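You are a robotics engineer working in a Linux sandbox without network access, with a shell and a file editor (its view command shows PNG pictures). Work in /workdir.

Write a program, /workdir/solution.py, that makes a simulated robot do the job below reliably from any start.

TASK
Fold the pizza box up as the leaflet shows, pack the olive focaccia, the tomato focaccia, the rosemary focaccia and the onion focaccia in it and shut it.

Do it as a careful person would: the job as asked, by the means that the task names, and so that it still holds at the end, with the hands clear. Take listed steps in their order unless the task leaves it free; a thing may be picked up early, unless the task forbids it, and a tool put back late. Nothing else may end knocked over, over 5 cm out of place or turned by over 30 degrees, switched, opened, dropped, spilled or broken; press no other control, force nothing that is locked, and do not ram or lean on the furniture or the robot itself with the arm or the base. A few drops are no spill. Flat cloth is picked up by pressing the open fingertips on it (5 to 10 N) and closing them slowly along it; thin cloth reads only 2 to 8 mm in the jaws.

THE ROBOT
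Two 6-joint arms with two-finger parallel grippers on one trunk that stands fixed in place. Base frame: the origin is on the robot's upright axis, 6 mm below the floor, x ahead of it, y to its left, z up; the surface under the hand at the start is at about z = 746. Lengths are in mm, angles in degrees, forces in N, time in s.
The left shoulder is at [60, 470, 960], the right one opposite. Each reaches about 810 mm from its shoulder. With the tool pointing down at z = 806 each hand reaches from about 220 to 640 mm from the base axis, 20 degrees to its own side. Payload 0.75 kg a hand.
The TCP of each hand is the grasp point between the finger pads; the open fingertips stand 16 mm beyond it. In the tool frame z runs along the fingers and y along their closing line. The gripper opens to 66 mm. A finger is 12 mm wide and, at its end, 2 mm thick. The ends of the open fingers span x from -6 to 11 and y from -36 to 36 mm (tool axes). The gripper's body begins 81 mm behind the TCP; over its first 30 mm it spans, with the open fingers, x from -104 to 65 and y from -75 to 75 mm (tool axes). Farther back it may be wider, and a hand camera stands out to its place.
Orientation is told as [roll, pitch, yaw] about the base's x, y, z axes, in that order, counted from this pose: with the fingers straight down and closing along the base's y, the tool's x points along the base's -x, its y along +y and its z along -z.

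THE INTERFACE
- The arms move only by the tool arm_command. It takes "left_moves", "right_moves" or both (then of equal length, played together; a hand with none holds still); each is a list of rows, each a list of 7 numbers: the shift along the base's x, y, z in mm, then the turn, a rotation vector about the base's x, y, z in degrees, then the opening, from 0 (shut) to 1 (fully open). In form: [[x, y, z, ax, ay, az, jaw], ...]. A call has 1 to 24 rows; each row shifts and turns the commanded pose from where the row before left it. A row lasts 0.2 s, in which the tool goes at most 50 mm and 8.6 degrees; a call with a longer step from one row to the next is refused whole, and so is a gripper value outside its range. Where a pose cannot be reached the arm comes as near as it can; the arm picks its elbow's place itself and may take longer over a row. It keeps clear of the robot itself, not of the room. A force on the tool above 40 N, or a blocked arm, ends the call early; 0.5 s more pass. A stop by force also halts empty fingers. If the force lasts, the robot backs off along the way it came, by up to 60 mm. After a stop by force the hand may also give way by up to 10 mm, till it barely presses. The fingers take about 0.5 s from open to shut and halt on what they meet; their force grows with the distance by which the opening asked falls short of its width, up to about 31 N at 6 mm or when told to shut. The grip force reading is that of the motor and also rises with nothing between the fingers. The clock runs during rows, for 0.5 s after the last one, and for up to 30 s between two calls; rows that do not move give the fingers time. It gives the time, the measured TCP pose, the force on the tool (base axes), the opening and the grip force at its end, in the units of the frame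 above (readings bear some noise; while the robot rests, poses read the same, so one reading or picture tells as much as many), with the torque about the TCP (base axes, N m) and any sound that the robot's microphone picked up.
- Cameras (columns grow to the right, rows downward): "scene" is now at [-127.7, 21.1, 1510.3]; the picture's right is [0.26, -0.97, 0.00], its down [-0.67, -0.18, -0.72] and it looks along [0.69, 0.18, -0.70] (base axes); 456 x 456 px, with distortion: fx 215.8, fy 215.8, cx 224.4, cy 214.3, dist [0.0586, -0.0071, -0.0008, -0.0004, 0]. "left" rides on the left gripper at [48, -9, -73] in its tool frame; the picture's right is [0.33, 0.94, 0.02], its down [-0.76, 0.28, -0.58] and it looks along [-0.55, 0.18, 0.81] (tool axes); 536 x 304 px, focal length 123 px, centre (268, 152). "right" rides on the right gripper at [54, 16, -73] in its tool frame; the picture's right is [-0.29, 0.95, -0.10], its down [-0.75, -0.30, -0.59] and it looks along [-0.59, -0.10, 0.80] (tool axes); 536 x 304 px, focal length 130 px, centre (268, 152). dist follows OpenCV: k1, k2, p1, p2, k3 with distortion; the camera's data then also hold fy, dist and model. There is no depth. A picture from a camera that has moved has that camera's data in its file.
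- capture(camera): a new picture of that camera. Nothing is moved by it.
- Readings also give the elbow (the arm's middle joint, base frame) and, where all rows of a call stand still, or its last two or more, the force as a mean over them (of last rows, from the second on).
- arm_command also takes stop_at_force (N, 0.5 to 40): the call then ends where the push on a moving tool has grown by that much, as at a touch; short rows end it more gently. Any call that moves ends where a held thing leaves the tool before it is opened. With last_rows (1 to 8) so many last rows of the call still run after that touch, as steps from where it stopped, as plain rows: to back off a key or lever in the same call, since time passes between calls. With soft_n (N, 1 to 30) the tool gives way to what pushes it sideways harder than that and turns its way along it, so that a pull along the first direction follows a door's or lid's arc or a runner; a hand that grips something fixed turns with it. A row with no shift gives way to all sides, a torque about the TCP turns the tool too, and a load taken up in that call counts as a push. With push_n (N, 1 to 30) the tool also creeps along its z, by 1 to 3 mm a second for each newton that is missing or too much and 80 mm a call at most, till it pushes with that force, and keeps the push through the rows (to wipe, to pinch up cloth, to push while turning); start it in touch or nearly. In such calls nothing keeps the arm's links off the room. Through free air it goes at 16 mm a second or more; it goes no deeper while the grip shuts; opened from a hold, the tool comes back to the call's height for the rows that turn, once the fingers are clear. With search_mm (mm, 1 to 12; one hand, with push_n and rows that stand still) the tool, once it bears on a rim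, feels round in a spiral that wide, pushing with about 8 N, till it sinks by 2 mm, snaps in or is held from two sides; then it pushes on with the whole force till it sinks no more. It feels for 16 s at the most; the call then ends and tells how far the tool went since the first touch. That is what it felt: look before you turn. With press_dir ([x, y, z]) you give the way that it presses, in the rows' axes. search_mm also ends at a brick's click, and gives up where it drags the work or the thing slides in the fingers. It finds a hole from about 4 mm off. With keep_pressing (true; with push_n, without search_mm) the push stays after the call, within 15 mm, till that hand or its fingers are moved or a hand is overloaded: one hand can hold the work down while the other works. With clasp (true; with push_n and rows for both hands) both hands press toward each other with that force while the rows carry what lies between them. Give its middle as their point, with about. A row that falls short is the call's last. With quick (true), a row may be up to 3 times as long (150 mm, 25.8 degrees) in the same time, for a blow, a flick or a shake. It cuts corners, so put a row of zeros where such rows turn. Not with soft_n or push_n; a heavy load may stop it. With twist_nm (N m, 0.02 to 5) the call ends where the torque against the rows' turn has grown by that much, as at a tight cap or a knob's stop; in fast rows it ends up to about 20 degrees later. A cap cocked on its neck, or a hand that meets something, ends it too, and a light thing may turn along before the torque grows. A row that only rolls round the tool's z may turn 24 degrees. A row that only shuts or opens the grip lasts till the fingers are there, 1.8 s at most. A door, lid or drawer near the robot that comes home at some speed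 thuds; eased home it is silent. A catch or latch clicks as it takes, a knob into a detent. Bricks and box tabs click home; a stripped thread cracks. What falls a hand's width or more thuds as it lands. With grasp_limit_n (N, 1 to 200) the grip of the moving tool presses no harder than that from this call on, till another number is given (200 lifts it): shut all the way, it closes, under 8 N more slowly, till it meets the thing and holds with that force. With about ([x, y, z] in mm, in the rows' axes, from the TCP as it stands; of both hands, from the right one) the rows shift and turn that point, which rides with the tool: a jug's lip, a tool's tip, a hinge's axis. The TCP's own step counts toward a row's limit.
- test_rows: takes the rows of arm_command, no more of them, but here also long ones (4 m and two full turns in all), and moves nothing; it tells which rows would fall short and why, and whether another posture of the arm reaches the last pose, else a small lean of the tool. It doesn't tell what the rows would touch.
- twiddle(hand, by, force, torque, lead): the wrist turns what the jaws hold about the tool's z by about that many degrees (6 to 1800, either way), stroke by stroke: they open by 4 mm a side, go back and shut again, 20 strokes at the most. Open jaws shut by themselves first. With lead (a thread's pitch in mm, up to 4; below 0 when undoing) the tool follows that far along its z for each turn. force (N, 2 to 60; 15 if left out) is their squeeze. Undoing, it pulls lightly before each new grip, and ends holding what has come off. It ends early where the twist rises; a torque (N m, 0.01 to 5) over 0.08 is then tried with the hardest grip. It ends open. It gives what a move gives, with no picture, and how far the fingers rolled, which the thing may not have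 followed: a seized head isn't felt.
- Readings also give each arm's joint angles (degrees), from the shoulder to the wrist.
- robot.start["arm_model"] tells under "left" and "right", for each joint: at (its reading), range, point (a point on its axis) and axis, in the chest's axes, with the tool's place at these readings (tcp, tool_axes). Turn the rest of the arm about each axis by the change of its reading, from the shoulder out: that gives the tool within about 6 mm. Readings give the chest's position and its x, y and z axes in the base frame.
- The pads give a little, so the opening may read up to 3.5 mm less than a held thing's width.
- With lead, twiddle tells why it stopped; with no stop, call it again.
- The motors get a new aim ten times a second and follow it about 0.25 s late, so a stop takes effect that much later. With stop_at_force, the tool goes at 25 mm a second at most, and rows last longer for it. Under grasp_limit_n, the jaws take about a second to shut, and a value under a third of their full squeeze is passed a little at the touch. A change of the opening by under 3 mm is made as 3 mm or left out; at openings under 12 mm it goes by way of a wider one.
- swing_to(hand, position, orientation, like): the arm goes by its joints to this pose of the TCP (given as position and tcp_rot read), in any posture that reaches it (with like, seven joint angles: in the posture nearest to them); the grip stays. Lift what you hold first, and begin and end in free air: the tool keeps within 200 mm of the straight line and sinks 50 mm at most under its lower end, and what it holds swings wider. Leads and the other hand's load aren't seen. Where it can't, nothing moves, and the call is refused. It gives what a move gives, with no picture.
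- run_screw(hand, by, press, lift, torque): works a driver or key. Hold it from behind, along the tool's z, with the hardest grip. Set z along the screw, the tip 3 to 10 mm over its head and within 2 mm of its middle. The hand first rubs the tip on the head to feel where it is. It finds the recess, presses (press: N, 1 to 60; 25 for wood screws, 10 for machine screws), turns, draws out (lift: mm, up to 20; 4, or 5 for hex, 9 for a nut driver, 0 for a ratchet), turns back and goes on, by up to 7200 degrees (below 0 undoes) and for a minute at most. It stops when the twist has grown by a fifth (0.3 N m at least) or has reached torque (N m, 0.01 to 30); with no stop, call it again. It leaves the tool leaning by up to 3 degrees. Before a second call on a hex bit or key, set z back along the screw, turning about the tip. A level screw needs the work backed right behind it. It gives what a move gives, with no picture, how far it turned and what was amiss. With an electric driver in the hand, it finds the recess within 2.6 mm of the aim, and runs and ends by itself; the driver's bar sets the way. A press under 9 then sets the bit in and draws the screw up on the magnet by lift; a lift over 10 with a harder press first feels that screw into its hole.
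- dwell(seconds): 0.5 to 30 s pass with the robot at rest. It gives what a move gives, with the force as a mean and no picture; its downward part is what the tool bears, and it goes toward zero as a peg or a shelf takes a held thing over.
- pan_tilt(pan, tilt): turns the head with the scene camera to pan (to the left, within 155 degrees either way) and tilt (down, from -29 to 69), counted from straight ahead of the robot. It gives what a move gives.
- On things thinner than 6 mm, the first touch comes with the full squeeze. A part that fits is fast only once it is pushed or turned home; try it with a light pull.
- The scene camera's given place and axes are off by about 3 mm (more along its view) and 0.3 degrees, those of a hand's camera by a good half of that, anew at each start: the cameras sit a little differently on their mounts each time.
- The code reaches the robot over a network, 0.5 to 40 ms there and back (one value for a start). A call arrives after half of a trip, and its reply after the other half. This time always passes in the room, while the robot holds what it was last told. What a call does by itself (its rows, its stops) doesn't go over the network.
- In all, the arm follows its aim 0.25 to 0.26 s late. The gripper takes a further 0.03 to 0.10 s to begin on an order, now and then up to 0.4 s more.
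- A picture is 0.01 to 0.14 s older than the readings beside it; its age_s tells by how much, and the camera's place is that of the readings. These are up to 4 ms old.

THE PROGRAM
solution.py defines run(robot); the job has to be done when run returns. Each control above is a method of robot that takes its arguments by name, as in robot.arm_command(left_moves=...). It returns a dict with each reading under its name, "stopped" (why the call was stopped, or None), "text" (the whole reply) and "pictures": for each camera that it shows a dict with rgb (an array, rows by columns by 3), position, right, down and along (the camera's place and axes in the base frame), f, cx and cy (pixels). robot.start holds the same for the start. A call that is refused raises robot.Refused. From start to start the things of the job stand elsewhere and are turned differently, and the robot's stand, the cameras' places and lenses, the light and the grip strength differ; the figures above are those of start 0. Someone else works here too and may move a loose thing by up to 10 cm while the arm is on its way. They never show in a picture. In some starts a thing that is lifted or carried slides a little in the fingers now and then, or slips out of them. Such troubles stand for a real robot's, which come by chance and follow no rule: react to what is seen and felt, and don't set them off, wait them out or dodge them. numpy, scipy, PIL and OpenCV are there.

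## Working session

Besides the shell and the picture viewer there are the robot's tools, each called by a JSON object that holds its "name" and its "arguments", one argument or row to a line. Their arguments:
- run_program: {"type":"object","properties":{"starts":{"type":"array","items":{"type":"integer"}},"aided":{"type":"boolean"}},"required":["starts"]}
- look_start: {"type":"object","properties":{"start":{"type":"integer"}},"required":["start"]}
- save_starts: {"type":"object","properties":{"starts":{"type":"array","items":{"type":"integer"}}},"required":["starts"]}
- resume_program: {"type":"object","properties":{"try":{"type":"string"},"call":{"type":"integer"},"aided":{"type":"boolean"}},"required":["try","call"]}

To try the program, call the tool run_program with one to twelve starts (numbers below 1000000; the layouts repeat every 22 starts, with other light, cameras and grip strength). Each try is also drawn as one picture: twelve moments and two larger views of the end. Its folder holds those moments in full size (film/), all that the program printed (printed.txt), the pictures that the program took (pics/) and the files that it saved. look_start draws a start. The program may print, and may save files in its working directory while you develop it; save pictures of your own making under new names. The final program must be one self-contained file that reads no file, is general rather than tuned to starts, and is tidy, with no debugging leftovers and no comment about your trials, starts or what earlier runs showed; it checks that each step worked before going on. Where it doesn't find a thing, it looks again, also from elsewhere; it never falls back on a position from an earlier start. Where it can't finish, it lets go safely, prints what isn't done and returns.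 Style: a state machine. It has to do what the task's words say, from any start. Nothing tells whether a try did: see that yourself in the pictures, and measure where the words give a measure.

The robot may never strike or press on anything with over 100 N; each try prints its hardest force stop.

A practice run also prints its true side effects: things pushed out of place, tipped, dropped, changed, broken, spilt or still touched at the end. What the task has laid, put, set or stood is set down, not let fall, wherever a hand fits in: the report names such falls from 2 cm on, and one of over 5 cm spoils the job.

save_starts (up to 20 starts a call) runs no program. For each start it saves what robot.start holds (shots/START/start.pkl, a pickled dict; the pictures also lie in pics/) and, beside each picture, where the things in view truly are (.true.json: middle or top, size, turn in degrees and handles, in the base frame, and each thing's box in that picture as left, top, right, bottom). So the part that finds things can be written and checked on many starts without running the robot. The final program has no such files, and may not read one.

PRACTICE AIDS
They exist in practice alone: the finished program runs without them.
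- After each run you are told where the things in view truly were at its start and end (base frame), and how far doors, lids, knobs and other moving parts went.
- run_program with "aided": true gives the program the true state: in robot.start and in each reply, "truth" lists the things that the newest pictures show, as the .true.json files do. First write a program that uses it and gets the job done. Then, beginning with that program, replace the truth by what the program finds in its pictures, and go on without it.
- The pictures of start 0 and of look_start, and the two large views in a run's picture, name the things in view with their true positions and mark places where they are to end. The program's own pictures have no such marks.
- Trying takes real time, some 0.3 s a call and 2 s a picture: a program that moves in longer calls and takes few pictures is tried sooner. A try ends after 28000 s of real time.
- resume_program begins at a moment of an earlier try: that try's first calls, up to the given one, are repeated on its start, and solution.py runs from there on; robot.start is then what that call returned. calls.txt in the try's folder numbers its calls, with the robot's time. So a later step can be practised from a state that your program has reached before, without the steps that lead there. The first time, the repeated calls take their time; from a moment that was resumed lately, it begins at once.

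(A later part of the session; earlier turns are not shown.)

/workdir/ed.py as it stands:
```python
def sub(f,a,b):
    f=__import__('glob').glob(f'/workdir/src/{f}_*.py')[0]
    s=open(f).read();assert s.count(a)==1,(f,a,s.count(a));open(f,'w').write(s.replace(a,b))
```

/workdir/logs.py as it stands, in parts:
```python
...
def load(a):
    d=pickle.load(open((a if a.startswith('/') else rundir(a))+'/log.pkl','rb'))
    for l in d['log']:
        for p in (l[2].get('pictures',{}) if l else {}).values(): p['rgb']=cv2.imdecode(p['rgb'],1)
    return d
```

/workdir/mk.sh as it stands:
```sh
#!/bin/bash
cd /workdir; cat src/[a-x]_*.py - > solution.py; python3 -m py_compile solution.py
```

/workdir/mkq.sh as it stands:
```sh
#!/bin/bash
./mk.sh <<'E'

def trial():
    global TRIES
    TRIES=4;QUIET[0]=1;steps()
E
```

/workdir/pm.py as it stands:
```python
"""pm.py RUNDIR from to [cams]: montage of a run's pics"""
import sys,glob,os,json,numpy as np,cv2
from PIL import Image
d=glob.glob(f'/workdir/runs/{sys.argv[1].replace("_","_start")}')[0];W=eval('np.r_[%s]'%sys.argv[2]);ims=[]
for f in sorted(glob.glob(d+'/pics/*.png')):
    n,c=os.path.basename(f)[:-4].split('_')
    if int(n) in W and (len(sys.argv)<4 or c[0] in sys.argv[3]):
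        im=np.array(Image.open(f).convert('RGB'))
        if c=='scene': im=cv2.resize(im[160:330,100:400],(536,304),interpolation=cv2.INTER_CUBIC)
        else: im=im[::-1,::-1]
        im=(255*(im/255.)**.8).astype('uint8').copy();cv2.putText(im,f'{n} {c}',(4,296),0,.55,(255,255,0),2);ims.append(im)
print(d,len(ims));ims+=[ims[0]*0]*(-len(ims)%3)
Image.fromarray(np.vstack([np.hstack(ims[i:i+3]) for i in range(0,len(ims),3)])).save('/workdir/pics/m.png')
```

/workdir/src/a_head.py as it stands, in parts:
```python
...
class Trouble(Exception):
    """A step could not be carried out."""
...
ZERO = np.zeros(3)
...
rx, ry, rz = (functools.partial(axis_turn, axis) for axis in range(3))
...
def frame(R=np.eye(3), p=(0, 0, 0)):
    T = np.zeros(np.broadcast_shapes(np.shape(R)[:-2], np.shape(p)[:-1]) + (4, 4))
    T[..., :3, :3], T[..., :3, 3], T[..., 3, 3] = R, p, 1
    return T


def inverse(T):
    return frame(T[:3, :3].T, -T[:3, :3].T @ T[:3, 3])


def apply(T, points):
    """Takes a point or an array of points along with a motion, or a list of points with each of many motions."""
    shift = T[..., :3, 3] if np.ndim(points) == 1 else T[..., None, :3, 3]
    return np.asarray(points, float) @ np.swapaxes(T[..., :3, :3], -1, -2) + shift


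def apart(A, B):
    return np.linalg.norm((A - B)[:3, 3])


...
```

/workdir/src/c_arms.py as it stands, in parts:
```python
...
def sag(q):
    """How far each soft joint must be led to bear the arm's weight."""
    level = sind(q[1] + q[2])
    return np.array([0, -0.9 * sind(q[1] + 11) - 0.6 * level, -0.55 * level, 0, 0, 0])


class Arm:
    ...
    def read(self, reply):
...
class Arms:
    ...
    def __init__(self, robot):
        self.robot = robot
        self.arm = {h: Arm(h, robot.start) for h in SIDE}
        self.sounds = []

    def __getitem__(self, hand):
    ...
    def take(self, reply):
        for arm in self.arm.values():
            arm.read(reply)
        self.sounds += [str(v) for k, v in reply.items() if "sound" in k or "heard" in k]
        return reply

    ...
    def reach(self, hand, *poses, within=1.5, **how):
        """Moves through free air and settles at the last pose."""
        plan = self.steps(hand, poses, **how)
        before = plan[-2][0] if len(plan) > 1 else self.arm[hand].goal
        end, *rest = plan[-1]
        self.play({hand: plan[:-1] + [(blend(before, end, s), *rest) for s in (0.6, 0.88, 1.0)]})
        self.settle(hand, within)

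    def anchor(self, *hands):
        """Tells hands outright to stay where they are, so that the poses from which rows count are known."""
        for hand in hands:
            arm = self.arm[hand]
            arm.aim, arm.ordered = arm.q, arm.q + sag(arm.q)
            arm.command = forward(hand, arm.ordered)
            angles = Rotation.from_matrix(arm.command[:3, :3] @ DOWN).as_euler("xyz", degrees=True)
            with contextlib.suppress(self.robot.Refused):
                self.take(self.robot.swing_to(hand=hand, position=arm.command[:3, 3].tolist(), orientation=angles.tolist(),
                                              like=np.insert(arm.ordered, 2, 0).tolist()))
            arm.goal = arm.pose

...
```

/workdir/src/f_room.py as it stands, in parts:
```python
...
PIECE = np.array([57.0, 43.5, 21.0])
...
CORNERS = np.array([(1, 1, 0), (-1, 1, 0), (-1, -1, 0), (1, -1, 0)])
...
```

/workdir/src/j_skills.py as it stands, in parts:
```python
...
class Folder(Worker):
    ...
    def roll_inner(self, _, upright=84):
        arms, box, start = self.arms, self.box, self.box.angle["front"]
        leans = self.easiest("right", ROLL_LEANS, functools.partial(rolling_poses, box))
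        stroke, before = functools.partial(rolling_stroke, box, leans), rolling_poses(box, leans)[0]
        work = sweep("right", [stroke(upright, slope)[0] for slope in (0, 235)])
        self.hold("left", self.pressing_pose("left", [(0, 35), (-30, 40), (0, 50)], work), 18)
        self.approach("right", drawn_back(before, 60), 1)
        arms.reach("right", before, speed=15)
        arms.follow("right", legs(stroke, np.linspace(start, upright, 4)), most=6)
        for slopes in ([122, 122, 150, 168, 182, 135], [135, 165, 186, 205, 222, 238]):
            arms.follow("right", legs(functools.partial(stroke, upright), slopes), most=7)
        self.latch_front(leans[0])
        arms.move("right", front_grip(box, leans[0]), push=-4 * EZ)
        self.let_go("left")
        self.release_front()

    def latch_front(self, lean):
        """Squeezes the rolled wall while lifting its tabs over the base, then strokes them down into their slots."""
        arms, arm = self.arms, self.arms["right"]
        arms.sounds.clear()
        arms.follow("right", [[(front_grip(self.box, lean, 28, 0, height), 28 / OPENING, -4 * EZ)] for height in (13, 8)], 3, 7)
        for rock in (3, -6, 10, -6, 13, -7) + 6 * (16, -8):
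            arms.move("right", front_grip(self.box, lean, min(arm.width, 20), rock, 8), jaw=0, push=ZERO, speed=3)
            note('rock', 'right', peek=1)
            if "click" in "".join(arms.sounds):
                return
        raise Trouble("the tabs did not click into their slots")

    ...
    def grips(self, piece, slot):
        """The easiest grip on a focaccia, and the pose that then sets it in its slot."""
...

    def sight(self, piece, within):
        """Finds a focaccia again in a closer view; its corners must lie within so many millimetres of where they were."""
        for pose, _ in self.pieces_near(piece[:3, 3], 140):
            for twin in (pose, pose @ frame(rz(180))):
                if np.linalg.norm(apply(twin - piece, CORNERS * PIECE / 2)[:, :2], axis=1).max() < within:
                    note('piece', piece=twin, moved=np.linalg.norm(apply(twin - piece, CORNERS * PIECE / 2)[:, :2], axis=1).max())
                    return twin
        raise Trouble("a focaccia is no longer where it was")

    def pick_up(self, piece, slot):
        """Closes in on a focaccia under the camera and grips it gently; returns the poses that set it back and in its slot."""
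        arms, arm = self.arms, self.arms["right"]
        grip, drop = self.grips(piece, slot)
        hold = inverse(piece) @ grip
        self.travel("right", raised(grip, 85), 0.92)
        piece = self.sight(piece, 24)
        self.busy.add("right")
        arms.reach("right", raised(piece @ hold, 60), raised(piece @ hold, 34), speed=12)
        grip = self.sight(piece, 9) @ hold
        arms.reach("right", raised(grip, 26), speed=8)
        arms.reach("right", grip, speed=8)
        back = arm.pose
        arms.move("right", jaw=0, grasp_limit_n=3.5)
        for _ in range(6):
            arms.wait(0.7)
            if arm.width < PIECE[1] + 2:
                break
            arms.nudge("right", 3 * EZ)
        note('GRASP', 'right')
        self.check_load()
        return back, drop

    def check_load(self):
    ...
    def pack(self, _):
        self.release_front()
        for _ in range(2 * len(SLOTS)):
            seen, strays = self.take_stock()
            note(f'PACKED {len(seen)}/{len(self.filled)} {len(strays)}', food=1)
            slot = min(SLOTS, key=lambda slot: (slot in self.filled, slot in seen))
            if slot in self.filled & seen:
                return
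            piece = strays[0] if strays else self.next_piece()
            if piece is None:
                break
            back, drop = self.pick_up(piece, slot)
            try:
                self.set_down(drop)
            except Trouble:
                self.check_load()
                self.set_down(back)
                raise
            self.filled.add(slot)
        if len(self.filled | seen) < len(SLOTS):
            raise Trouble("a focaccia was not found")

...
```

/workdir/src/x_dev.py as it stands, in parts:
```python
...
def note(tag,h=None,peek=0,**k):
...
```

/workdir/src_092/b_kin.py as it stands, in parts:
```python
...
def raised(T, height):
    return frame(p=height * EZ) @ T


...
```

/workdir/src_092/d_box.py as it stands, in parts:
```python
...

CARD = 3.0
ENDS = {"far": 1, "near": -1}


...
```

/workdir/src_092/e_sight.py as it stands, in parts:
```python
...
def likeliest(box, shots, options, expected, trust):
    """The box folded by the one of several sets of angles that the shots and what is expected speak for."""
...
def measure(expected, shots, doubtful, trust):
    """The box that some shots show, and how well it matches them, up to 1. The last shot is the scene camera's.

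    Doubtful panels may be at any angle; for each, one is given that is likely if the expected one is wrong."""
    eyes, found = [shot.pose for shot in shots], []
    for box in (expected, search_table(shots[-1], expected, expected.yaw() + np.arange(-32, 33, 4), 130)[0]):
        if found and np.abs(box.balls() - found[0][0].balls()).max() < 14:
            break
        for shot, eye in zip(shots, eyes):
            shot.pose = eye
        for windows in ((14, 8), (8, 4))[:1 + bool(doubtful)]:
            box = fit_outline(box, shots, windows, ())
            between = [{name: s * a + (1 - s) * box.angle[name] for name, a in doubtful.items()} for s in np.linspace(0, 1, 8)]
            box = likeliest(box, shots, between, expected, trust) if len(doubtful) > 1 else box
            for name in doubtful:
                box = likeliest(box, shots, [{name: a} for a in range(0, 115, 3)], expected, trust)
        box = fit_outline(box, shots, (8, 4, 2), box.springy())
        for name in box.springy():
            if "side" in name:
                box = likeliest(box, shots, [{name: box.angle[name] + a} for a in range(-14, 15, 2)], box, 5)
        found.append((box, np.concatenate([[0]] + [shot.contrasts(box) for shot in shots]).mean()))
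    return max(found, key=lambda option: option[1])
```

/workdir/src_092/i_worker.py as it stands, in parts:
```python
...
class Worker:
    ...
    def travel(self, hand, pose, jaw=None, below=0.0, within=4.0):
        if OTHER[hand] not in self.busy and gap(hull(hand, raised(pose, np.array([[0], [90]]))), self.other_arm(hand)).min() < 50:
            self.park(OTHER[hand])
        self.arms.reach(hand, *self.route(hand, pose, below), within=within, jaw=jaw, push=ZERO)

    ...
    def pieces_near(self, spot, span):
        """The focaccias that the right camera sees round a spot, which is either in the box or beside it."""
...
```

View /workdir/pics/m.png

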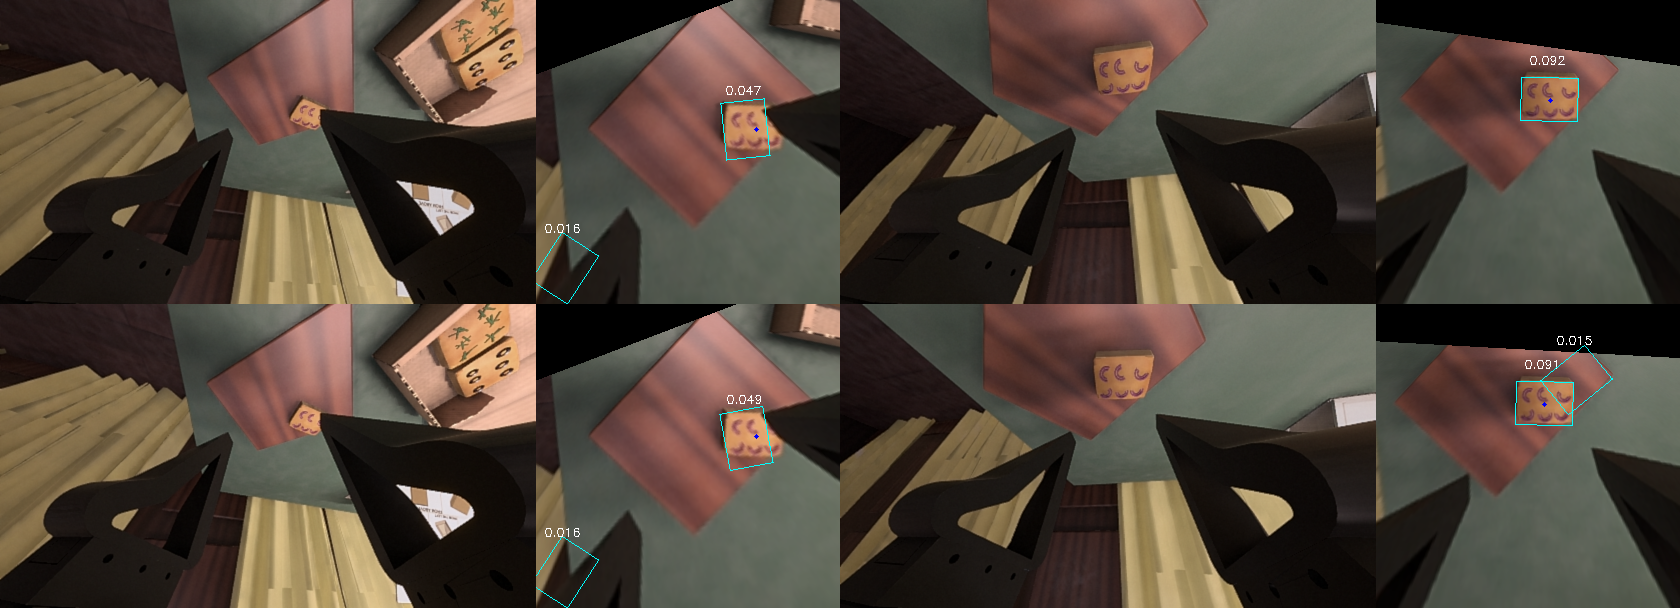

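```bash
cd /workdir; python3 - <<'E'
from ed import sub
a=open('src/j_skills.py').read()
i,j=a.index('    def sight('),a.index('        arms.reach("right", raised(grip, 26), speed=8)')
a=a[:i]+'''    def sight(self, piece):
        """Finds a focaccia again in a new view; returns its pose and how far its corners lie from where they were expected."""
        near = [pose for pose, _ in self.pieces_near(piece[:3, 3], 140) if apart(pose, piece) < 32]
        if not near:
            raise Trouble("a focaccia is no longer where it was")
        twins = near[0] @ frame(rz([0, 180]))
        misses = np.linalg.norm(apply(twins - piece, CORNERS * PIECE / 2)[..., :2], axis=-1).max(1)
        note('piece', piece=twins[0], moved=misses.min())
        return twins[misses.argmin()], misses.min()

    def close_in(self, piece, slot):
        """Comes down over a focaccia until two close views agree; returns the poses that grip it and set it in its slot."""
        for _ in range(4):
            grip, drop = self.grips(piece, slot)
            hold = inverse(piece) @ grip
            self.travel("right", raised(grip, 85), 0.92)
            piece, miss = self.sight(piece)
            if miss < 20:
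                self.arms.reach("right", raised(piece @ hold, 60), raised(piece @ hold, 34), speed=12)
                piece, miss = self.sight(piece)
                if miss < 10:
                    return piece @ hold, drop
        raise Trouble("the views of a focaccia do not agree")

    def pick_up(self, grip):
        """Grips a focaccia gently, easing the fingertips off the board if they drag; returns the pose that sets it back."""
        arms, arm = self.arms, self.arms["right"]
        self.busy.add("right")
'''+a[j:]
open('src/j_skills.py','w').write(a)
sub('j','arm.width < PIECE[1] + 2','arm.width < 1.1 * PIECE[1]')
sub('j','''        return back, drop
''','''        return back
''')
sub('j','''            back, drop = self.pick_up(piece, slot)
''','''            grip, drop = self.close_in(piece, slot)
            back = self.pick_up(grip)
''')
sub('c','''            arm.aim, arm.ordered = arm.q, arm.q + sag(arm.q)
''','''            arm.ordered = arm.q + sag(arm.q)
''')
sub('c','''        self.sounds = []
''','''        self.heard_click = False
''')
sub('c','''        self.sounds += [str(v) for k, v in reply.items() if "sound" in k or "heard" in k]
''','''        self.heard_click |= "click" in str(reply.get("heard"))
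''')
sub('j','''        arms.sounds.clear()
''','')
sub('j','''if "click" in "".join(arms.sounds):''','''if arms.heard_click:''')
sub('j','''        arms, box, start = self.arms, self.box, self.box.angle["front"]
        leans =''','''        arms, box, start = self.arms, self.box, self.box.angle["front"]
        if arms.heard_click:
            return
        leans =''')
sub('e','''                box = likeliest(box, shots, [{name: box.angle[name] + a} for a in range(-14, 15, 2)], box, 5)
''','''                least = 0 if name in doubtful else min(expected.angle[name], SIDE_REST)
                box = likeliest(box, shots, [{name: max(least, box.angle[name] + a)} for a in range(-14, 15, 2)], box, 5)
''')
sub('d','''CARD = 3.0
''','''CARD = 3.0
SIDE_REST = 72.0
''')
E
python3 - <<'E'
import pickle
L=pickle.load(open('/workdir/runs/101_start110/log.pkl','rb'))['log']
print([(k,v) for k,v in L[402][2].items() if 'hear' in k or 'sound' in k], L[402][0])
E
cat src/h_plan.py | sed -n 35,130p
```

```text
[('heard', 'click, click')] arm_command

def reaches(box, step):
    """The reaches that a step needs, each as a hand, its opening and several ways to do it, given by their poses."""
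    part = step.part
    holding = "right", 0.6, [[front_grip(box, lean)] for lean in GRIP_LEANS]
    if step.skill == "fold_side":
        crease, out = PANELS[part].crease + PRYING_SPOT, PANELS[part].out
        poses = [prying_pose(box, part, crease + 60 * out)] + [side_stroke(box, part, crease, a)[0] for a in (60, 152)]
        return [("left", 1.0, [poses]), pressing("right", -22 * out - 104 * EY)]
    if step.skill == "fold_front_ear":
        end = np.sign(PANELS[part].crease[0])
        return [pressing("left", (85 * end, 25, 0)), pressing("right", (122 * end, -120, 20), (82 * end, -40, 20))]
    if step.skill == "crease_front":
        return [("left", 1.0, [[tipping_stroke(box, end, a)[0] for a in (0, 72)] for end in (1, -1)]), pressing("right", (0, -99, 0))]
    if step.skill == "hook_inner":
        return [("left", 0.0, [[pinning_pose(box, 14), drawn_back(pinning_pose(box, 45), 55)]]),
                ("right", 0.0, [[hooking_stroke(box, lean, *at)[0] for at in ((35, 32), (14, 136))] for lean in GRIP_LEANS])]
    if step.skill == "roll_inner":
        return [pressing("left", (0, 35, 0)),
                ("right", 1.0, [rolling_poses(box, leans) for leans in ROLL_LEANS])]
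    if step.skill == "fold_back_ear":
        end = np.sign(PANELS[part].crease[0])
        return [holding, pressing("left", (122 * end, 120, 20), (85 * end, 40, 20))]
    if step.skill == "raise_back":
        return [holding, ("left", 1.0, [[frame(p=45 * EY) @ drawn_back(raising_pose(box, 8), 45), raising_pose(box, 103)]])]
    if step.skill == "fold_wing":
        poses = [drawn_back(twisting_pose(box, part, a), d) for a, d in ((0, 70), (0, 0), (124, 0), (72, 70))]
        return [holding, ("left", 1.0, [poses + [drawn_back(flattening_pose(box, part, 30, 14), 90), flattening_pose(box, part, 41, 63)]])]
    if step.skill == "fold_flap":
        return [holding, ("left", 1.0, [[drawn_back(twisting_pose(box, "flap", a), d) for a, d in ((0, 70), (124, 0), (72, 70))]])]
    if step.skill == "pack":
        return [("right", 0.8, [[piece_grip(slot_pose(box, slot), pitch)] for pitch in slot_pitches(slot)]) for slot in SLOTS]
    return [("left", 1.0, [[closing_stroke(box, slope)[0] for slope in (28, 90, 180)]]),
            ("right", 1.0, [[fence_pose(box, -101.5, -43, 46, 52), fence_pose(box, -20, -108, 40), fence_pose(box, -20, -70, 62)]])]


def cramp(distance):
    return 1.5 * excess(20 - distance) + 4 * excess(10 - distance)


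def awkwardness(room, hand, T, jaw=1.0):
    return unease(hand, T, jaw) + cramp(room.gap(hull(hand, T, jaw)) + 6)


def effort(room, hand, T, jaw=1.0):
    """How awkward it is to pass through a row of poses without a joint running out of turn."""
    return awkwardness(room, hand, T, jaw).max(-1) + excess(np.ptp(joints_for(hand, T), axis=-2).max(-1) - 215) / 2


def lid_cramp(place, T):
    """How near the lid comes to the left forearm when that hand, at pose T, has tipped up the box at a place."""
    elbow, end = np.moveaxis(hull("left", T)[..., [-6, -7], :3], -2, 0)
    x, y, z = np.moveaxis((np.linspace(elbow, end, 20, axis=-2) - apply(place, [PANELS["front"].crease])) @ place[..., :3, :3], -1, 0)
    x, radius = np.abs(x), np.hypot(y, z)
    return cramp(np.max([x - 135, radius - 404, (x + radius - 480) / 1.41, z * cosd(72) - y * sind(72)], 0).min(-1) - 18)


def place_costs(room, number, places):
    """How ill each of the places of the box suits a step."""
    step, places = STEPS[number], raised(places, room.level + CARD / 2)
    box = Box(np.eye(4), {name: angle for done in STEPS[:number] for name, angle in done.result.items()})
    ends, costs = [1, -1] if number > 1 else [1], []
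    sliding = "left", 0.7, [[side_grip(box, end, 35, pitch, -6)] for end in ends for pitch in (0, -30)]
    for hand, jaw, ways in reaches(box, step) + [sliding]:
        poses = places[:, None, None] @ np.array(ways)
        fouling = lid_cramp(places[:, None], poses[:, :, -1]) if step.skill == "crease_front" and not costs else 0
        costs.append((effort(room, hand, poses, jaw) + fouling).min(1))
    rim = box.balls()[:, :3]
    points = apply(places, rim)
    costs.append(cramp(room.gap(np.insert(points, 3, 0, -1))))
    costs.append(excess(np.where(rim[:, 2] > 8, BODY_FRONT + 25, BODY_FRONT - 35) - points[..., 0]).max(1))
    feet = [*CORNERS * [112 if step is STEPS[-1] else 90, 80, 0]] + ([180 * PANELS[step.part].out] if step.skill == "fold_side" else [])
    costs.append(excess(-room.inland[cell_of(apply(places, feet))]).max(1))
    return (np.array(costs) ** 3).sum(0) / 50 + 20 * places[:, 1, 0] ** 2


class Planner:
    """Chooses the places for the box so that the steps are easy and it is seldom shifted."""

    def __init__(self, room):
        self.room = room
        self.costs = functools.cache(lambda number: place_costs(room, number, PLACES))

    def better_place(self, number, pose):
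        """Where to shift the box before a step, or None if it can stay."""
        here, ahead = raised(pose, -pose[2, 3])[None], 0.0
        for later in range(len(STEPS) - 1, number - 1, -1):
            total = np.r_[self.costs(later), place_costs(self.room, later, here)] + ahead
            ahead = np.minimum(total, total[:-1].min() + SHIFT_COST)
        return raised(PLACES[total[:-1].argmin()], pose[2, 3]) if total[-1] > ahead[-1] else None
```

```bash
cd /workdir; ls runs/092_start110; grep -n -i "block" runs/092_start110/calls.txt | head; sed -n 1,75p runs/092_start110/calls.txt | cut -c1-200 | tr '\n' ';'
```

```text
calls.txt
film
film.png
pics
printed.txt
solution.py
1 0.7 s swing_to;2 1.4 s swing_to;3 6.5 s arm_command;4 6.5 s capture;5 14.0 s arm_command;6 16.5 s arm_command;7 16.5 s capture;8 21.9 s arm_command;9 23.4 s arm_command;10 23.4 s capture;11 28.8 s arm_command;12 28.8 s capture;13 34.2 s arm_command;14 35.1 s arm_command;15 35.1 s capture;16 38.5 s arm_command;17 38.5 s capture;18 43.9 s arm_command;19 46.5 s arm_command;20 46.5 s capture;21 51.9 s arm_command;22 54.4 s arm_command;23 54.4 s capture;24 59.8 s arm_command;25 59.8 s capture;26 65.2 s arm_command;27 65.2 s capture;28 70.6 s arm_command;29 72.7 s arm_command;30 78.1 s arm_command;31 80.6 s arm_command;32 80.6 s capture;33 84.0 s arm_command;34 84.0 s capture;35 87.4 s arm_command;36 87.4 s capture;37 90.8 s arm_command;38 90.8 s capture;39 96.1 s arm_command;40 96.1 s capture;41 99.5 s arm_command;42 99.5 s capture;43 102.9 s arm_command;44 102.9 s capture;45 108.3 s arm_command;46 108.3 s capture;47 111.7 s arm_command;48 111.7 s capture;49 116.7 s arm_command;50 123.9 s arm_command;51 123.9 s capture;52 128.6 s arm_command;53 133.7 s arm_command;54 133.7 s capture;55 133.7 s capture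;56 133.7 s capture;57 155.1 s arm_command;58 156.0 s arm_command;59 156.0 s capture;60 156.0 s capture;61 157.9 s arm_command;62 159.4 s arm_command;63 161.7 s arm_command;64 163.4 s arm_command;65 164.5 s arm_command;66 169.9 s arm_command;67 170.6 s arm_command;68 172.1 s arm_command;69 172.8 s arm_command;70 174.3 s arm_command;71 175.0 s arm_command;72 176.7 s arm_command;73 177.6 s arm_command;74 178.5 s arm_command;75 179.4 s arm_command;
```

```bash
cd /workdir; grep -n "swing\|capture" runs/092_start110/calls.txt | sed -n 22,60p | cut -d: -f2| tr '\n' ';'; ls runs/092_start110/pics/*.png | sed -n 20,60p | xargs -n1 basename | tr '\n' ' '; python3 pm.py 092_110 "50:125"; sed -n 1,28p runs/101_start110/detail.txt | cut -c1-130
```

```text
51 123.9 s capture;54 133.7 s capture;55 133.7 s capture;56 133.7 s capture;59 156.0 s capture;60 156.0 s capture;81 185.3 s swing_to;82 186.1 s swing_to;88 197.8 s capture;89 197.8 s capture;90 197.9 s capture;92 204.9 s capture;95 214.9 s capture;96 215.0 s capture;97 215.0 s capture;100 223.6 s capture;101 223.6 s capture;115 243.7 s capture;116 243.7 s capture;117 243.8 s capture;122 256.5 s capture;123 256.5 s capture;124 256.6 s capture;126 261.0 s capture;127 261.0 s capture;165 324.9 s capture;168 333.4 s capture;169 333.4 s capture;170 333.4 s capture;173 348.4 s capture;174 348.4 s capture;183 370.5 s capture;184 370.5 s capture;185 370.5 s capture;188 380.4 s capture;189 380.4 s capture;227 446.4 s capture;231 457.5 s capture;232 457.5 s capture;059_right.png 061_right.png 064_right.png 068_right.png 072_left.png 073_right.png 074_scene.png 078_right.png 079_scene.png 111_left.png 112_right.png 113_scene.png 115_left.png 119_left.png 120_right.png 121_scene.png 124_right.png 125_scene.png 140_left.png 141_right.png 142_scene.png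 147_left.png 148_right.png 149_scene.png 151_right.png 152_scene.png 194_left.png 197_left.png 198_right.png 199_scene.png 202_left.png 203_scene.png 213_left.png 214_right.png 215_scene.png 218_right.png 219_scene.png 260_left.png 264_left.png 265_right.png 266_scene.png /workdir/runs/092_start110 20
#49 CAL off[7 -3 2] L[1 -0 0 -0 -3 0] R[1 0 -1 -4 0 0] 0.49
#56 look m0.68 e[-2 -1]0.1
#61 glance m0.61 e[-1 -1]0.1
#64 landed r[-44 -93 7] off[1 3 8] F[-0 -5 5] w0 dz=5.2 [388 268]y-14
#67 held r[-43 -93 6] off[1 0 1] F[-1 2 23] w0 [388 268]y-14
#73 landed l[128 -44 1] off[1 1 5] F[-1 1 7] w65 dz=-2.1 [388 268]y-14
#74 glide 13.3 6.4 l[130 -45 8] off[1 -0 1] F[-1 -1 -2] w66 [388 268]y-14
#75 glide 9.5 2.6 l[127 -44 4] off[1 1 0] F[5 -2 -1] w66 [388 268]y-14
#76 glide 6.1 0.4 l[123 -44 1] off[-0 1 -1] F[6 -2 -2] w66 [388 268]y-14
#77 glide 3.2 0.4 l[120 -44 1] off[-0 1 -0] F[6 -1 -1] w66 [388 268]y-14
#78 glide 2.0 -0.1 l[119 -45 1] off[-1 0 -0] F[7 -0 -2] w66 [388 268]y-14
#79 glide 1.8 -0.1 l[119 -45 1] off[-0 0 -0] F[13 -1 -2] w66 [388 268]y-14
#80 edge 0.2 l[118 -44 1] off[-1 1 0] F[19 0 -2] w66 crease=[103 -44 -4] [388 268]y-14
#81 pry 8 -0,3 l[118 -44 10] off[-0 0 1] F[20 -1 -2] w66 [388 268]y-14 fs=11
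#82 pry 20 0,0 l[116 -44 18] off[0 1 1] F[20 -0 -1] w66 [387 268]y-13 fs=20
#83 pry 35 0,1 l[109 -43 30] off[-1 1 1] F[17 -0 4] w66 [387 269]y-13 fs=36
#84 pry 50 1,1 l[100 -43 40] off[-1 1 2] F[16 0 8] w66 [387 269]y-13 fs=52
#85 reached 52 r[-43 -93 6] off[1 0 1] F[-0 -1 27] w0 [387 269]y-13 fs=22
#87 [1 -0 -0] l[97 -22 23] off[-3 -3 -1] F[8 -2 -2] w66 [387 269]y-13 fs=52
#88 [2 0 1] l[84 -22 32] off[-3 -3 -2] F[8 -1 -3] w66 [387 269]y-13 fs=72
#89 [2 1 2] l[70 -21 36] off[-2 -2 -2] F[8 -2 -3] w66 [387 269]y-13 fs=92
#90 [3 1 3] l[58 -20 35] off[-1 -1 -1] F[8 -2 -1] w66 [387 269]y-13 fs=113
#91 [2 1 2] l[48 -20 30] off[1 -0 1] F[7 -3 0] w66 [387 269]y-13 fs=131
#92 [2 1 -1] l[46 -20 26] off[5 -1 6] F[5 -2 6] w66 [387 269]y-13 fbe=-2 ffe=-2 fs=137
#93 [1 1 -4] l[45 -20 26] off[5 -0 5] F[7 -2 6] w66 [387 269]y-13 fbe=-5 ffe=-5 fs=139
#103 look m0.72 e[-1 -2]-0.2
#103 DID 0 fold_side [387 268]y-13 fbe=-1 ffe=-1 fs=81
#109 glance m0.62 e[0 -1]-0.2
```

View /workdir/pics/m.png

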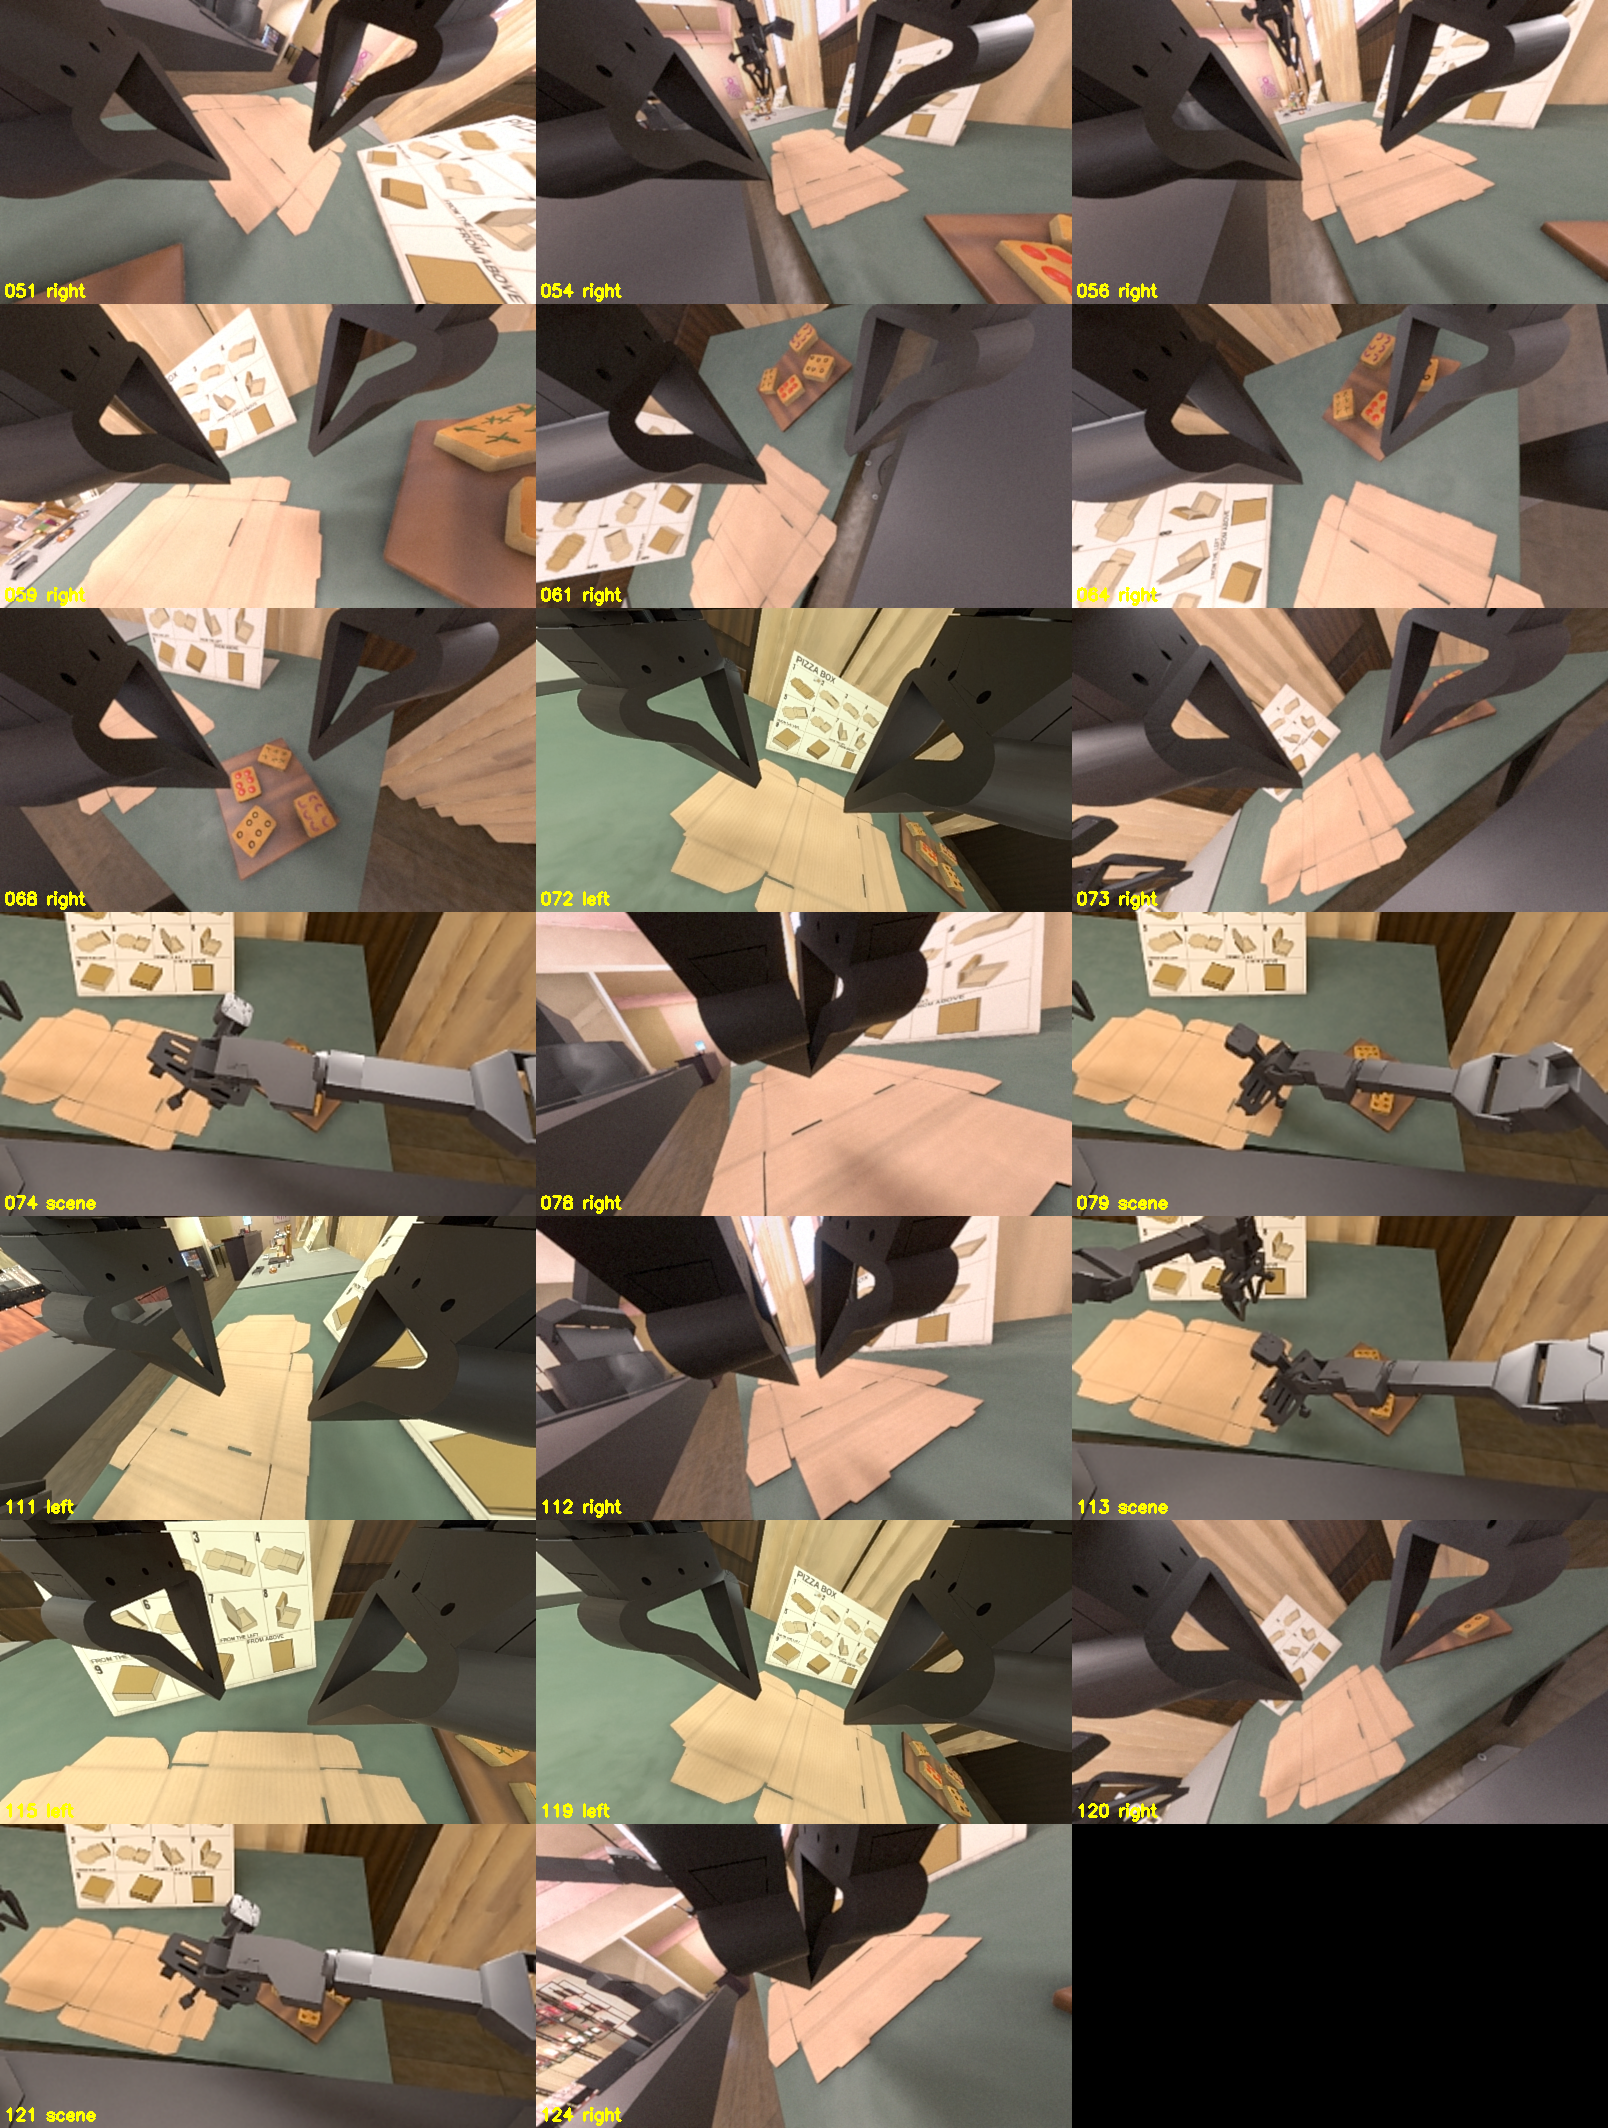

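```bash
cd /workdir; cat peek.py; cp peek.py solution.py; sed -n 74,84p runs/092_start110/calls.txt
```

```text
def run(robot):
    s = robot.start
    print({k: v for k, v in s.items() if k.startswith("right_") and "elbow" not in k or k in ("stopped", "t") or "sound" in k or "heard" in k})
    robot.capture(camera="right")
    r = robot.capture(camera="scene")
    print([(t["name"], t["centre"], t.get("yaw"), t.get("tilt"), t.get("size")) for t in r.get("truth", []) if "focaccia" in t["name"]])
74 178.5 s arm_command
75 179.4 s arm_command
76 180.6 s arm_command
77 181.3 s arm_command
78 182.4 s arm_command
79 183.5 s arm_command
80 184.6 s arm_command
81 185.3 s swing_to
82 186.1 s swing_to
83 189.8 s arm_command
84 190.5 s arm_command
```

{"name": "resume_program", "arguments": {
  "try": "092_start110",
  "call": 79,
  "aided": true
}}

```text
start 110: the program ran to its end; ended at 184 s after 2 calls; force stops 0; side effects: focaccia box front is still touched; focaccia box right side is still touched; picture: runs/102_start110/film.png
truly, at the start (base frame, mm): pizza box middle [386.0, 265.0, 748.0], turned -14.0 degrees; olive focaccia middle [342.0, -114.0, 770.0], turned -11.0 degrees; pizza box inside top [387.0, 267.0, 749.0], turned -14.0 degrees; tomato focaccia middle [394.0, -64.0, 770.0], turned 48.0 degrees; rosemary focaccia middle [465.0, -85.0, 770.0], turned -84.0 degrees; onion focaccia middle [404.0, -181.0, 770.0], turned -129.0 degrees; serving board middle [404.0, -99.0, 753.0], turned 144.0 degrees; pizza box front wall middle [361.0, 162.0, 748.0], turned to -0.0 degrees (shut 90.0, open 0.0); pizza box wall top middle [355.0, 136.0, 748.0], turned to -0.0 degrees (shut 90.0, open 0.0); pizza box left front ear middle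 [239.0, 191.0, 748.0], turned to -0.0 degrees (shut 90.0, open 0.0); pizza box inner wall middle [348.0, 110.0, 748.0], turned to -0.0 degrees (shut 90.0, open 0.0); pizza box left side middle [264.0, 295.0, 748.0], turned to 0.0 degrees (shut 90.0, open 0.0); pizza box right front ear middle [483.0, 131.0, 748.0], turned to -0.0 degrees (shut 90.0, open 0.0); pizza box right side middle [508.0, 235.0, 748.0], turned to 0.0 degrees (shut 90.0, open 0.0); pizza box back wall middle [412.0, 368.0, 748.0], turned to -0.0 degrees (shut 90.0, open 0.0); pizza box left back ear middle [290.0, 397.0, 748.0], turned to 0.0 degrees (shut 90.0, open 0.0)
truly, at the end (base frame, mm): pizza box middle [387.0, 267.0, 748.0], turned -14.0 degrees; olive focaccia middle [342.0, -114.0, 770.0], turned -11.0 degrees; pizza box inside top [387.0, 269.0, 749.0], turned -14.0 degrees; tomato focaccia middle [394.0, -64.0, 770.0], turned 48.0 degrees; rosemary focaccia middle [465.0, -85.0, 770.0], turned -84.0 degrees; onion focaccia middle [404.0, -181.0, 770.0], turned -129.0 degrees; pizza box front wall middle [362.0, 164.0, 748.0], turned to 0.0 degrees (shut 90.0, open 0.0); pizza box right side middle [509.0, 237.0, 753.0], turned to 10.8 degrees (shut 90.0, open 0.0); pizza box wall top middle [355.0, 138.0, 748.0], turned to 0.2 degrees (shut 90.0, open 0.0); pizza box right front ear middle [483.0, 133.0, 752.0], turned to 0.0 degrees (shut 90.0, open 0.0); pizza box inner wall middle [349.0, 111.0, 748.0], turned to 0.0 degrees (shut 90.0, open 0.0); pizza box left front ear middle [239.0, 192.0, 748.0], turned to 0.0 degrees (shut 90.0, open 0.0); pizza box left side middle [265.0, 297.0, 748.0], turned to 0.0 degrees (shut 90.0, open 0.0); pizza box right back ear middle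 [533.0, 339.0, 753.0], turned to 0.0 degrees (shut 90.0, open 0.0); pizza box back wall middle [412.0, 370.0, 748.0], turned to -0.1 degrees (shut 90.0, open 0.0); pizza box left back ear middle [290.0, 399.0, 748.0], turned to 0.0 degrees (shut 90.0, open 0.0)
truly, parts that move: pizza box front wall turns from 90 (shut) to 0 (open) degrees: -0 at the start, -0 to -0 on the way, 0 at the end; pizza box wall top turns from 90 (shut) to 0 (open) degrees: -0 at the start, -0 to 0.2 on the way, 0.2 at the end; pizza box left front ear turns from 90 (shut) to 0 (open) degrees: -0 at the start, -0 to -0 on the way, 0 at the end; pizza box inner wall turns from 90 (shut) to 0 (open) degrees: -0 at the start, -0 to -0 on the way, 0 at the end; pizza box left side turns from 90 (shut) to 0 (open) degrees: 0 at the start, 0 to 0 on the way, 0 at the end; pizza box right front ear turns from 90 (shut) to 0 (open) degrees: -0 at the start, -0 to -0 on the way, 0 at the end; pizza box right side turns from 90 (shut) to 0 (open) degrees: 0 at the start, 0 to 10.8 on the way, 10.8 at the end; pizza box back wall turns from 90 (shut) to 0 (open) degrees: -0 at the start, -0.1 to -0 on the way, -0.1 at the end
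{'stopped': None, 't': 183.5, 'right_position': [326.5, 165.0, 766.6], 'right_tcp_rot': [4.2, -44.0, 62.6], 'right_force': [-13.6, 4.1, 27.9], 'right_torque': [0.13, 0.19, 0.08], 'right_grip_width': 0.0, 'right_grip_force': 23.2, 'right_joint angles': [66.9, 59.9, 0.0, 59.9, 4.5, 16.1, -1.3]}
[('olive focaccia', [342.0, -114.0, 770.0], -11.0, 0, [54.0, 41.0, 21.0]), ('tomato focaccia', [394.0, -64.0, 770.0], 48.0, 0, [54.0, 41.0, 21.0]), ('rosemary focaccia', [465.0, -85.0, 770.0], -84.0, 0, [54.0, 41.0, 21.0]), ('onion focaccia', [404.0, -181.0, 770.0], -129.0, 0, [54.0, 41.0, 21.0])]
```

{"name": "resume_program", "arguments": {
  "try": "092_start110",
  "call": 80,
  "aided": true
}}

```text
start 110: the program ran to its end; ended at 185 s after 2 calls; force stops 0; side effects: focaccia box front is still touched; picture: runs/103_start110/film.png
truly, at the start (base frame, mm): pizza box middle [386.0, 265.0, 748.0], turned -14.0 degrees; olive focaccia middle [342.0, -114.0, 770.0], turned -11.0 degrees; pizza box inside top [387.0, 267.0, 749.0], turned -14.0 degrees; tomato focaccia middle [394.0, -64.0, 770.0], turned 48.0 degrees; rosemary focaccia middle [465.0, -85.0, 770.0], turned -84.0 degrees; onion focaccia middle [404.0, -181.0, 770.0], turned -129.0 degrees; serving board middle [404.0, -99.0, 753.0], turned 144.0 degrees; pizza box front wall middle [361.0, 162.0, 748.0], turned to -0.0 degrees (shut 90.0, open 0.0); pizza box wall top middle [355.0, 136.0, 748.0], turned to -0.0 degrees (shut 90.0, open 0.0); pizza box left front ear middle [239.0, 191.0, 748.0], turned to -0.0 degrees (shut 90.0, open 0.0); pizza box inner wall middle [348.0, 110.0, 748.0], turned to -0.0 degrees (shut 90.0, open 0.0); pizza box left side middle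 [264.0, 295.0, 748.0], turned to 0.0 degrees (shut 90.0, open 0.0); pizza box right front ear middle [483.0, 131.0, 748.0], turned to -0.0 degrees (shut 90.0, open 0.0); pizza box right side middle [508.0, 235.0, 748.0], turned to 0.0 degrees (shut 90.0, open 0.0); pizza box back wall middle [412.0, 368.0, 748.0], turned to -0.0 degrees (shut 90.0, open 0.0); pizza box left back ear middle [290.0, 397.0, 748.0], turned to 0.0 degrees (shut 90.0, open 0.0)
truly, at the end (base frame, mm): pizza box middle [386.0, 268.0, 748.0], turned -13.0 degrees; olive focaccia middle [342.0, -114.0, 770.0], turned -11.0 degrees; pizza box inside top [387.0, 270.0, 749.0], turned -13.0 degrees; tomato focaccia middle [394.0, -64.0, 770.0], turned 48.0 degrees; rosemary focaccia middle [465.0, -85.0, 770.0], turned -84.0 degrees; onion focaccia middle [404.0, -181.0, 770.0], turned -129.0 degrees; pizza box front wall middle [362.0, 165.0, 748.0], turned to 0.0 degrees (shut 90.0, open 0.0); pizza box wall top middle [356.0, 138.0, 748.0], turned to 0.2 degrees (shut 90.0, open 0.0); pizza box right side middle [509.0, 239.0, 749.0], turned to 2.8 degrees (shut 90.0, open 0.0); pizza box right front ear middle [484.0, 135.0, 749.0], turned to 0.0 degrees (shut 90.0, open 0.0); pizza box inner wall middle [349.0, 112.0, 748.0], turned to 0.0 degrees (shut 90.0, open 0.0); pizza box left front ear middle [239.0, 192.0, 748.0], turned to 0.0 degrees (shut 90.0, open 0.0); pizza box left side middle [264.0, 297.0, 748.0], turned to 0.0 degrees (shut 90.0, open 0.0); pizza box right back ear middle [532.0, 342.0, 749.0], turned to 0.0 degrees (shut 90.0, open 0.0); pizza box back wall middle [411.0, 371.0, 748.0], turned to -0.1 degrees (shut 90.0, open 0.0); pizza box left back ear middle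 [288.0, 399.0, 748.0], turned to 0.0 degrees (shut 90.0, open 0.0)
truly, parts that move: pizza box front wall turns from 90 (shut) to 0 (open) degrees: -0 at the start, -0 to -0 on the way, 0 at the end; pizza box wall top turns from 90 (shut) to 0 (open) degrees: -0 at the start, -0 to 0.2 on the way, 0.2 at the end; pizza box left front ear turns from 90 (shut) to 0 (open) degrees: -0 at the start, -0 to -0 on the way, 0 at the end; pizza box inner wall turns from 90 (shut) to 0 (open) degrees: -0 at the start, -0 to -0 on the way, 0 at the end; pizza box left side turns from 90 (shut) to 0 (open) degrees: 0 at the start, 0 to 0 on the way, 0 at the end; pizza box right front ear turns from 90 (shut) to 0 (open) degrees: -0 at the start, -0 to -0 on the way, 0 at the end; pizza box right side turns from 90 (shut) to 0 (open) degrees: 0 at the start, 0 to 10.8 on the way, 2.8 at the end; pizza box back wall turns from 90 (shut) to 0 (open) degrees: -0 at the start, -0.1 to -0 on the way, -0.1 at the end
{'stopped': 'stopped in row 3 (right hand): the arm was blocked (hand on something outside); the commanded pose is now the measured one', 't': 184.6, 'right_position': [326.1, 165.2, 767.1], 'right_tcp_rot': [4.4, -44.2, 62.6], 'right_force': [-0.8, -0.8, 1.0], 'right_torque': [-0.03, 0.01, -0.01], 'right_grip_width': 0.0, 'right_grip_force': 23.2, 'right_joint angles': [66.8, 59.8, 0.0, 60.1, 5.5, 15.9, -2.3]}
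[('olive focaccia', [342.0, -114.0, 770.0], -11.0, 0, [54.0, 41.0, 21.0]), ('tomato focaccia', [394.0, -64.0, 770.0], 48.0, 0, [54.0, 41.0, 21.0]), ('rosemary focaccia', [465.0, -85.0, 770.0], -84.0, 0, [54.0, 41.0, 21.0]), ('onion focaccia', [404.0, -181.0, 770.0], -129.0, 0, [54.0, 41.0, 21.0])]
```

```bash
cd /workdir; python3 - <<'E'
from ed import sub
sub('c','''            arm.ordered = arm.q + sag(arm.q)
''','''            arm.push, arm.ordered = ZERO, arm.q + sag(arm.q)
''')
E
./mkq.sh; cp -r src src_104
```

```text
(no output)
```

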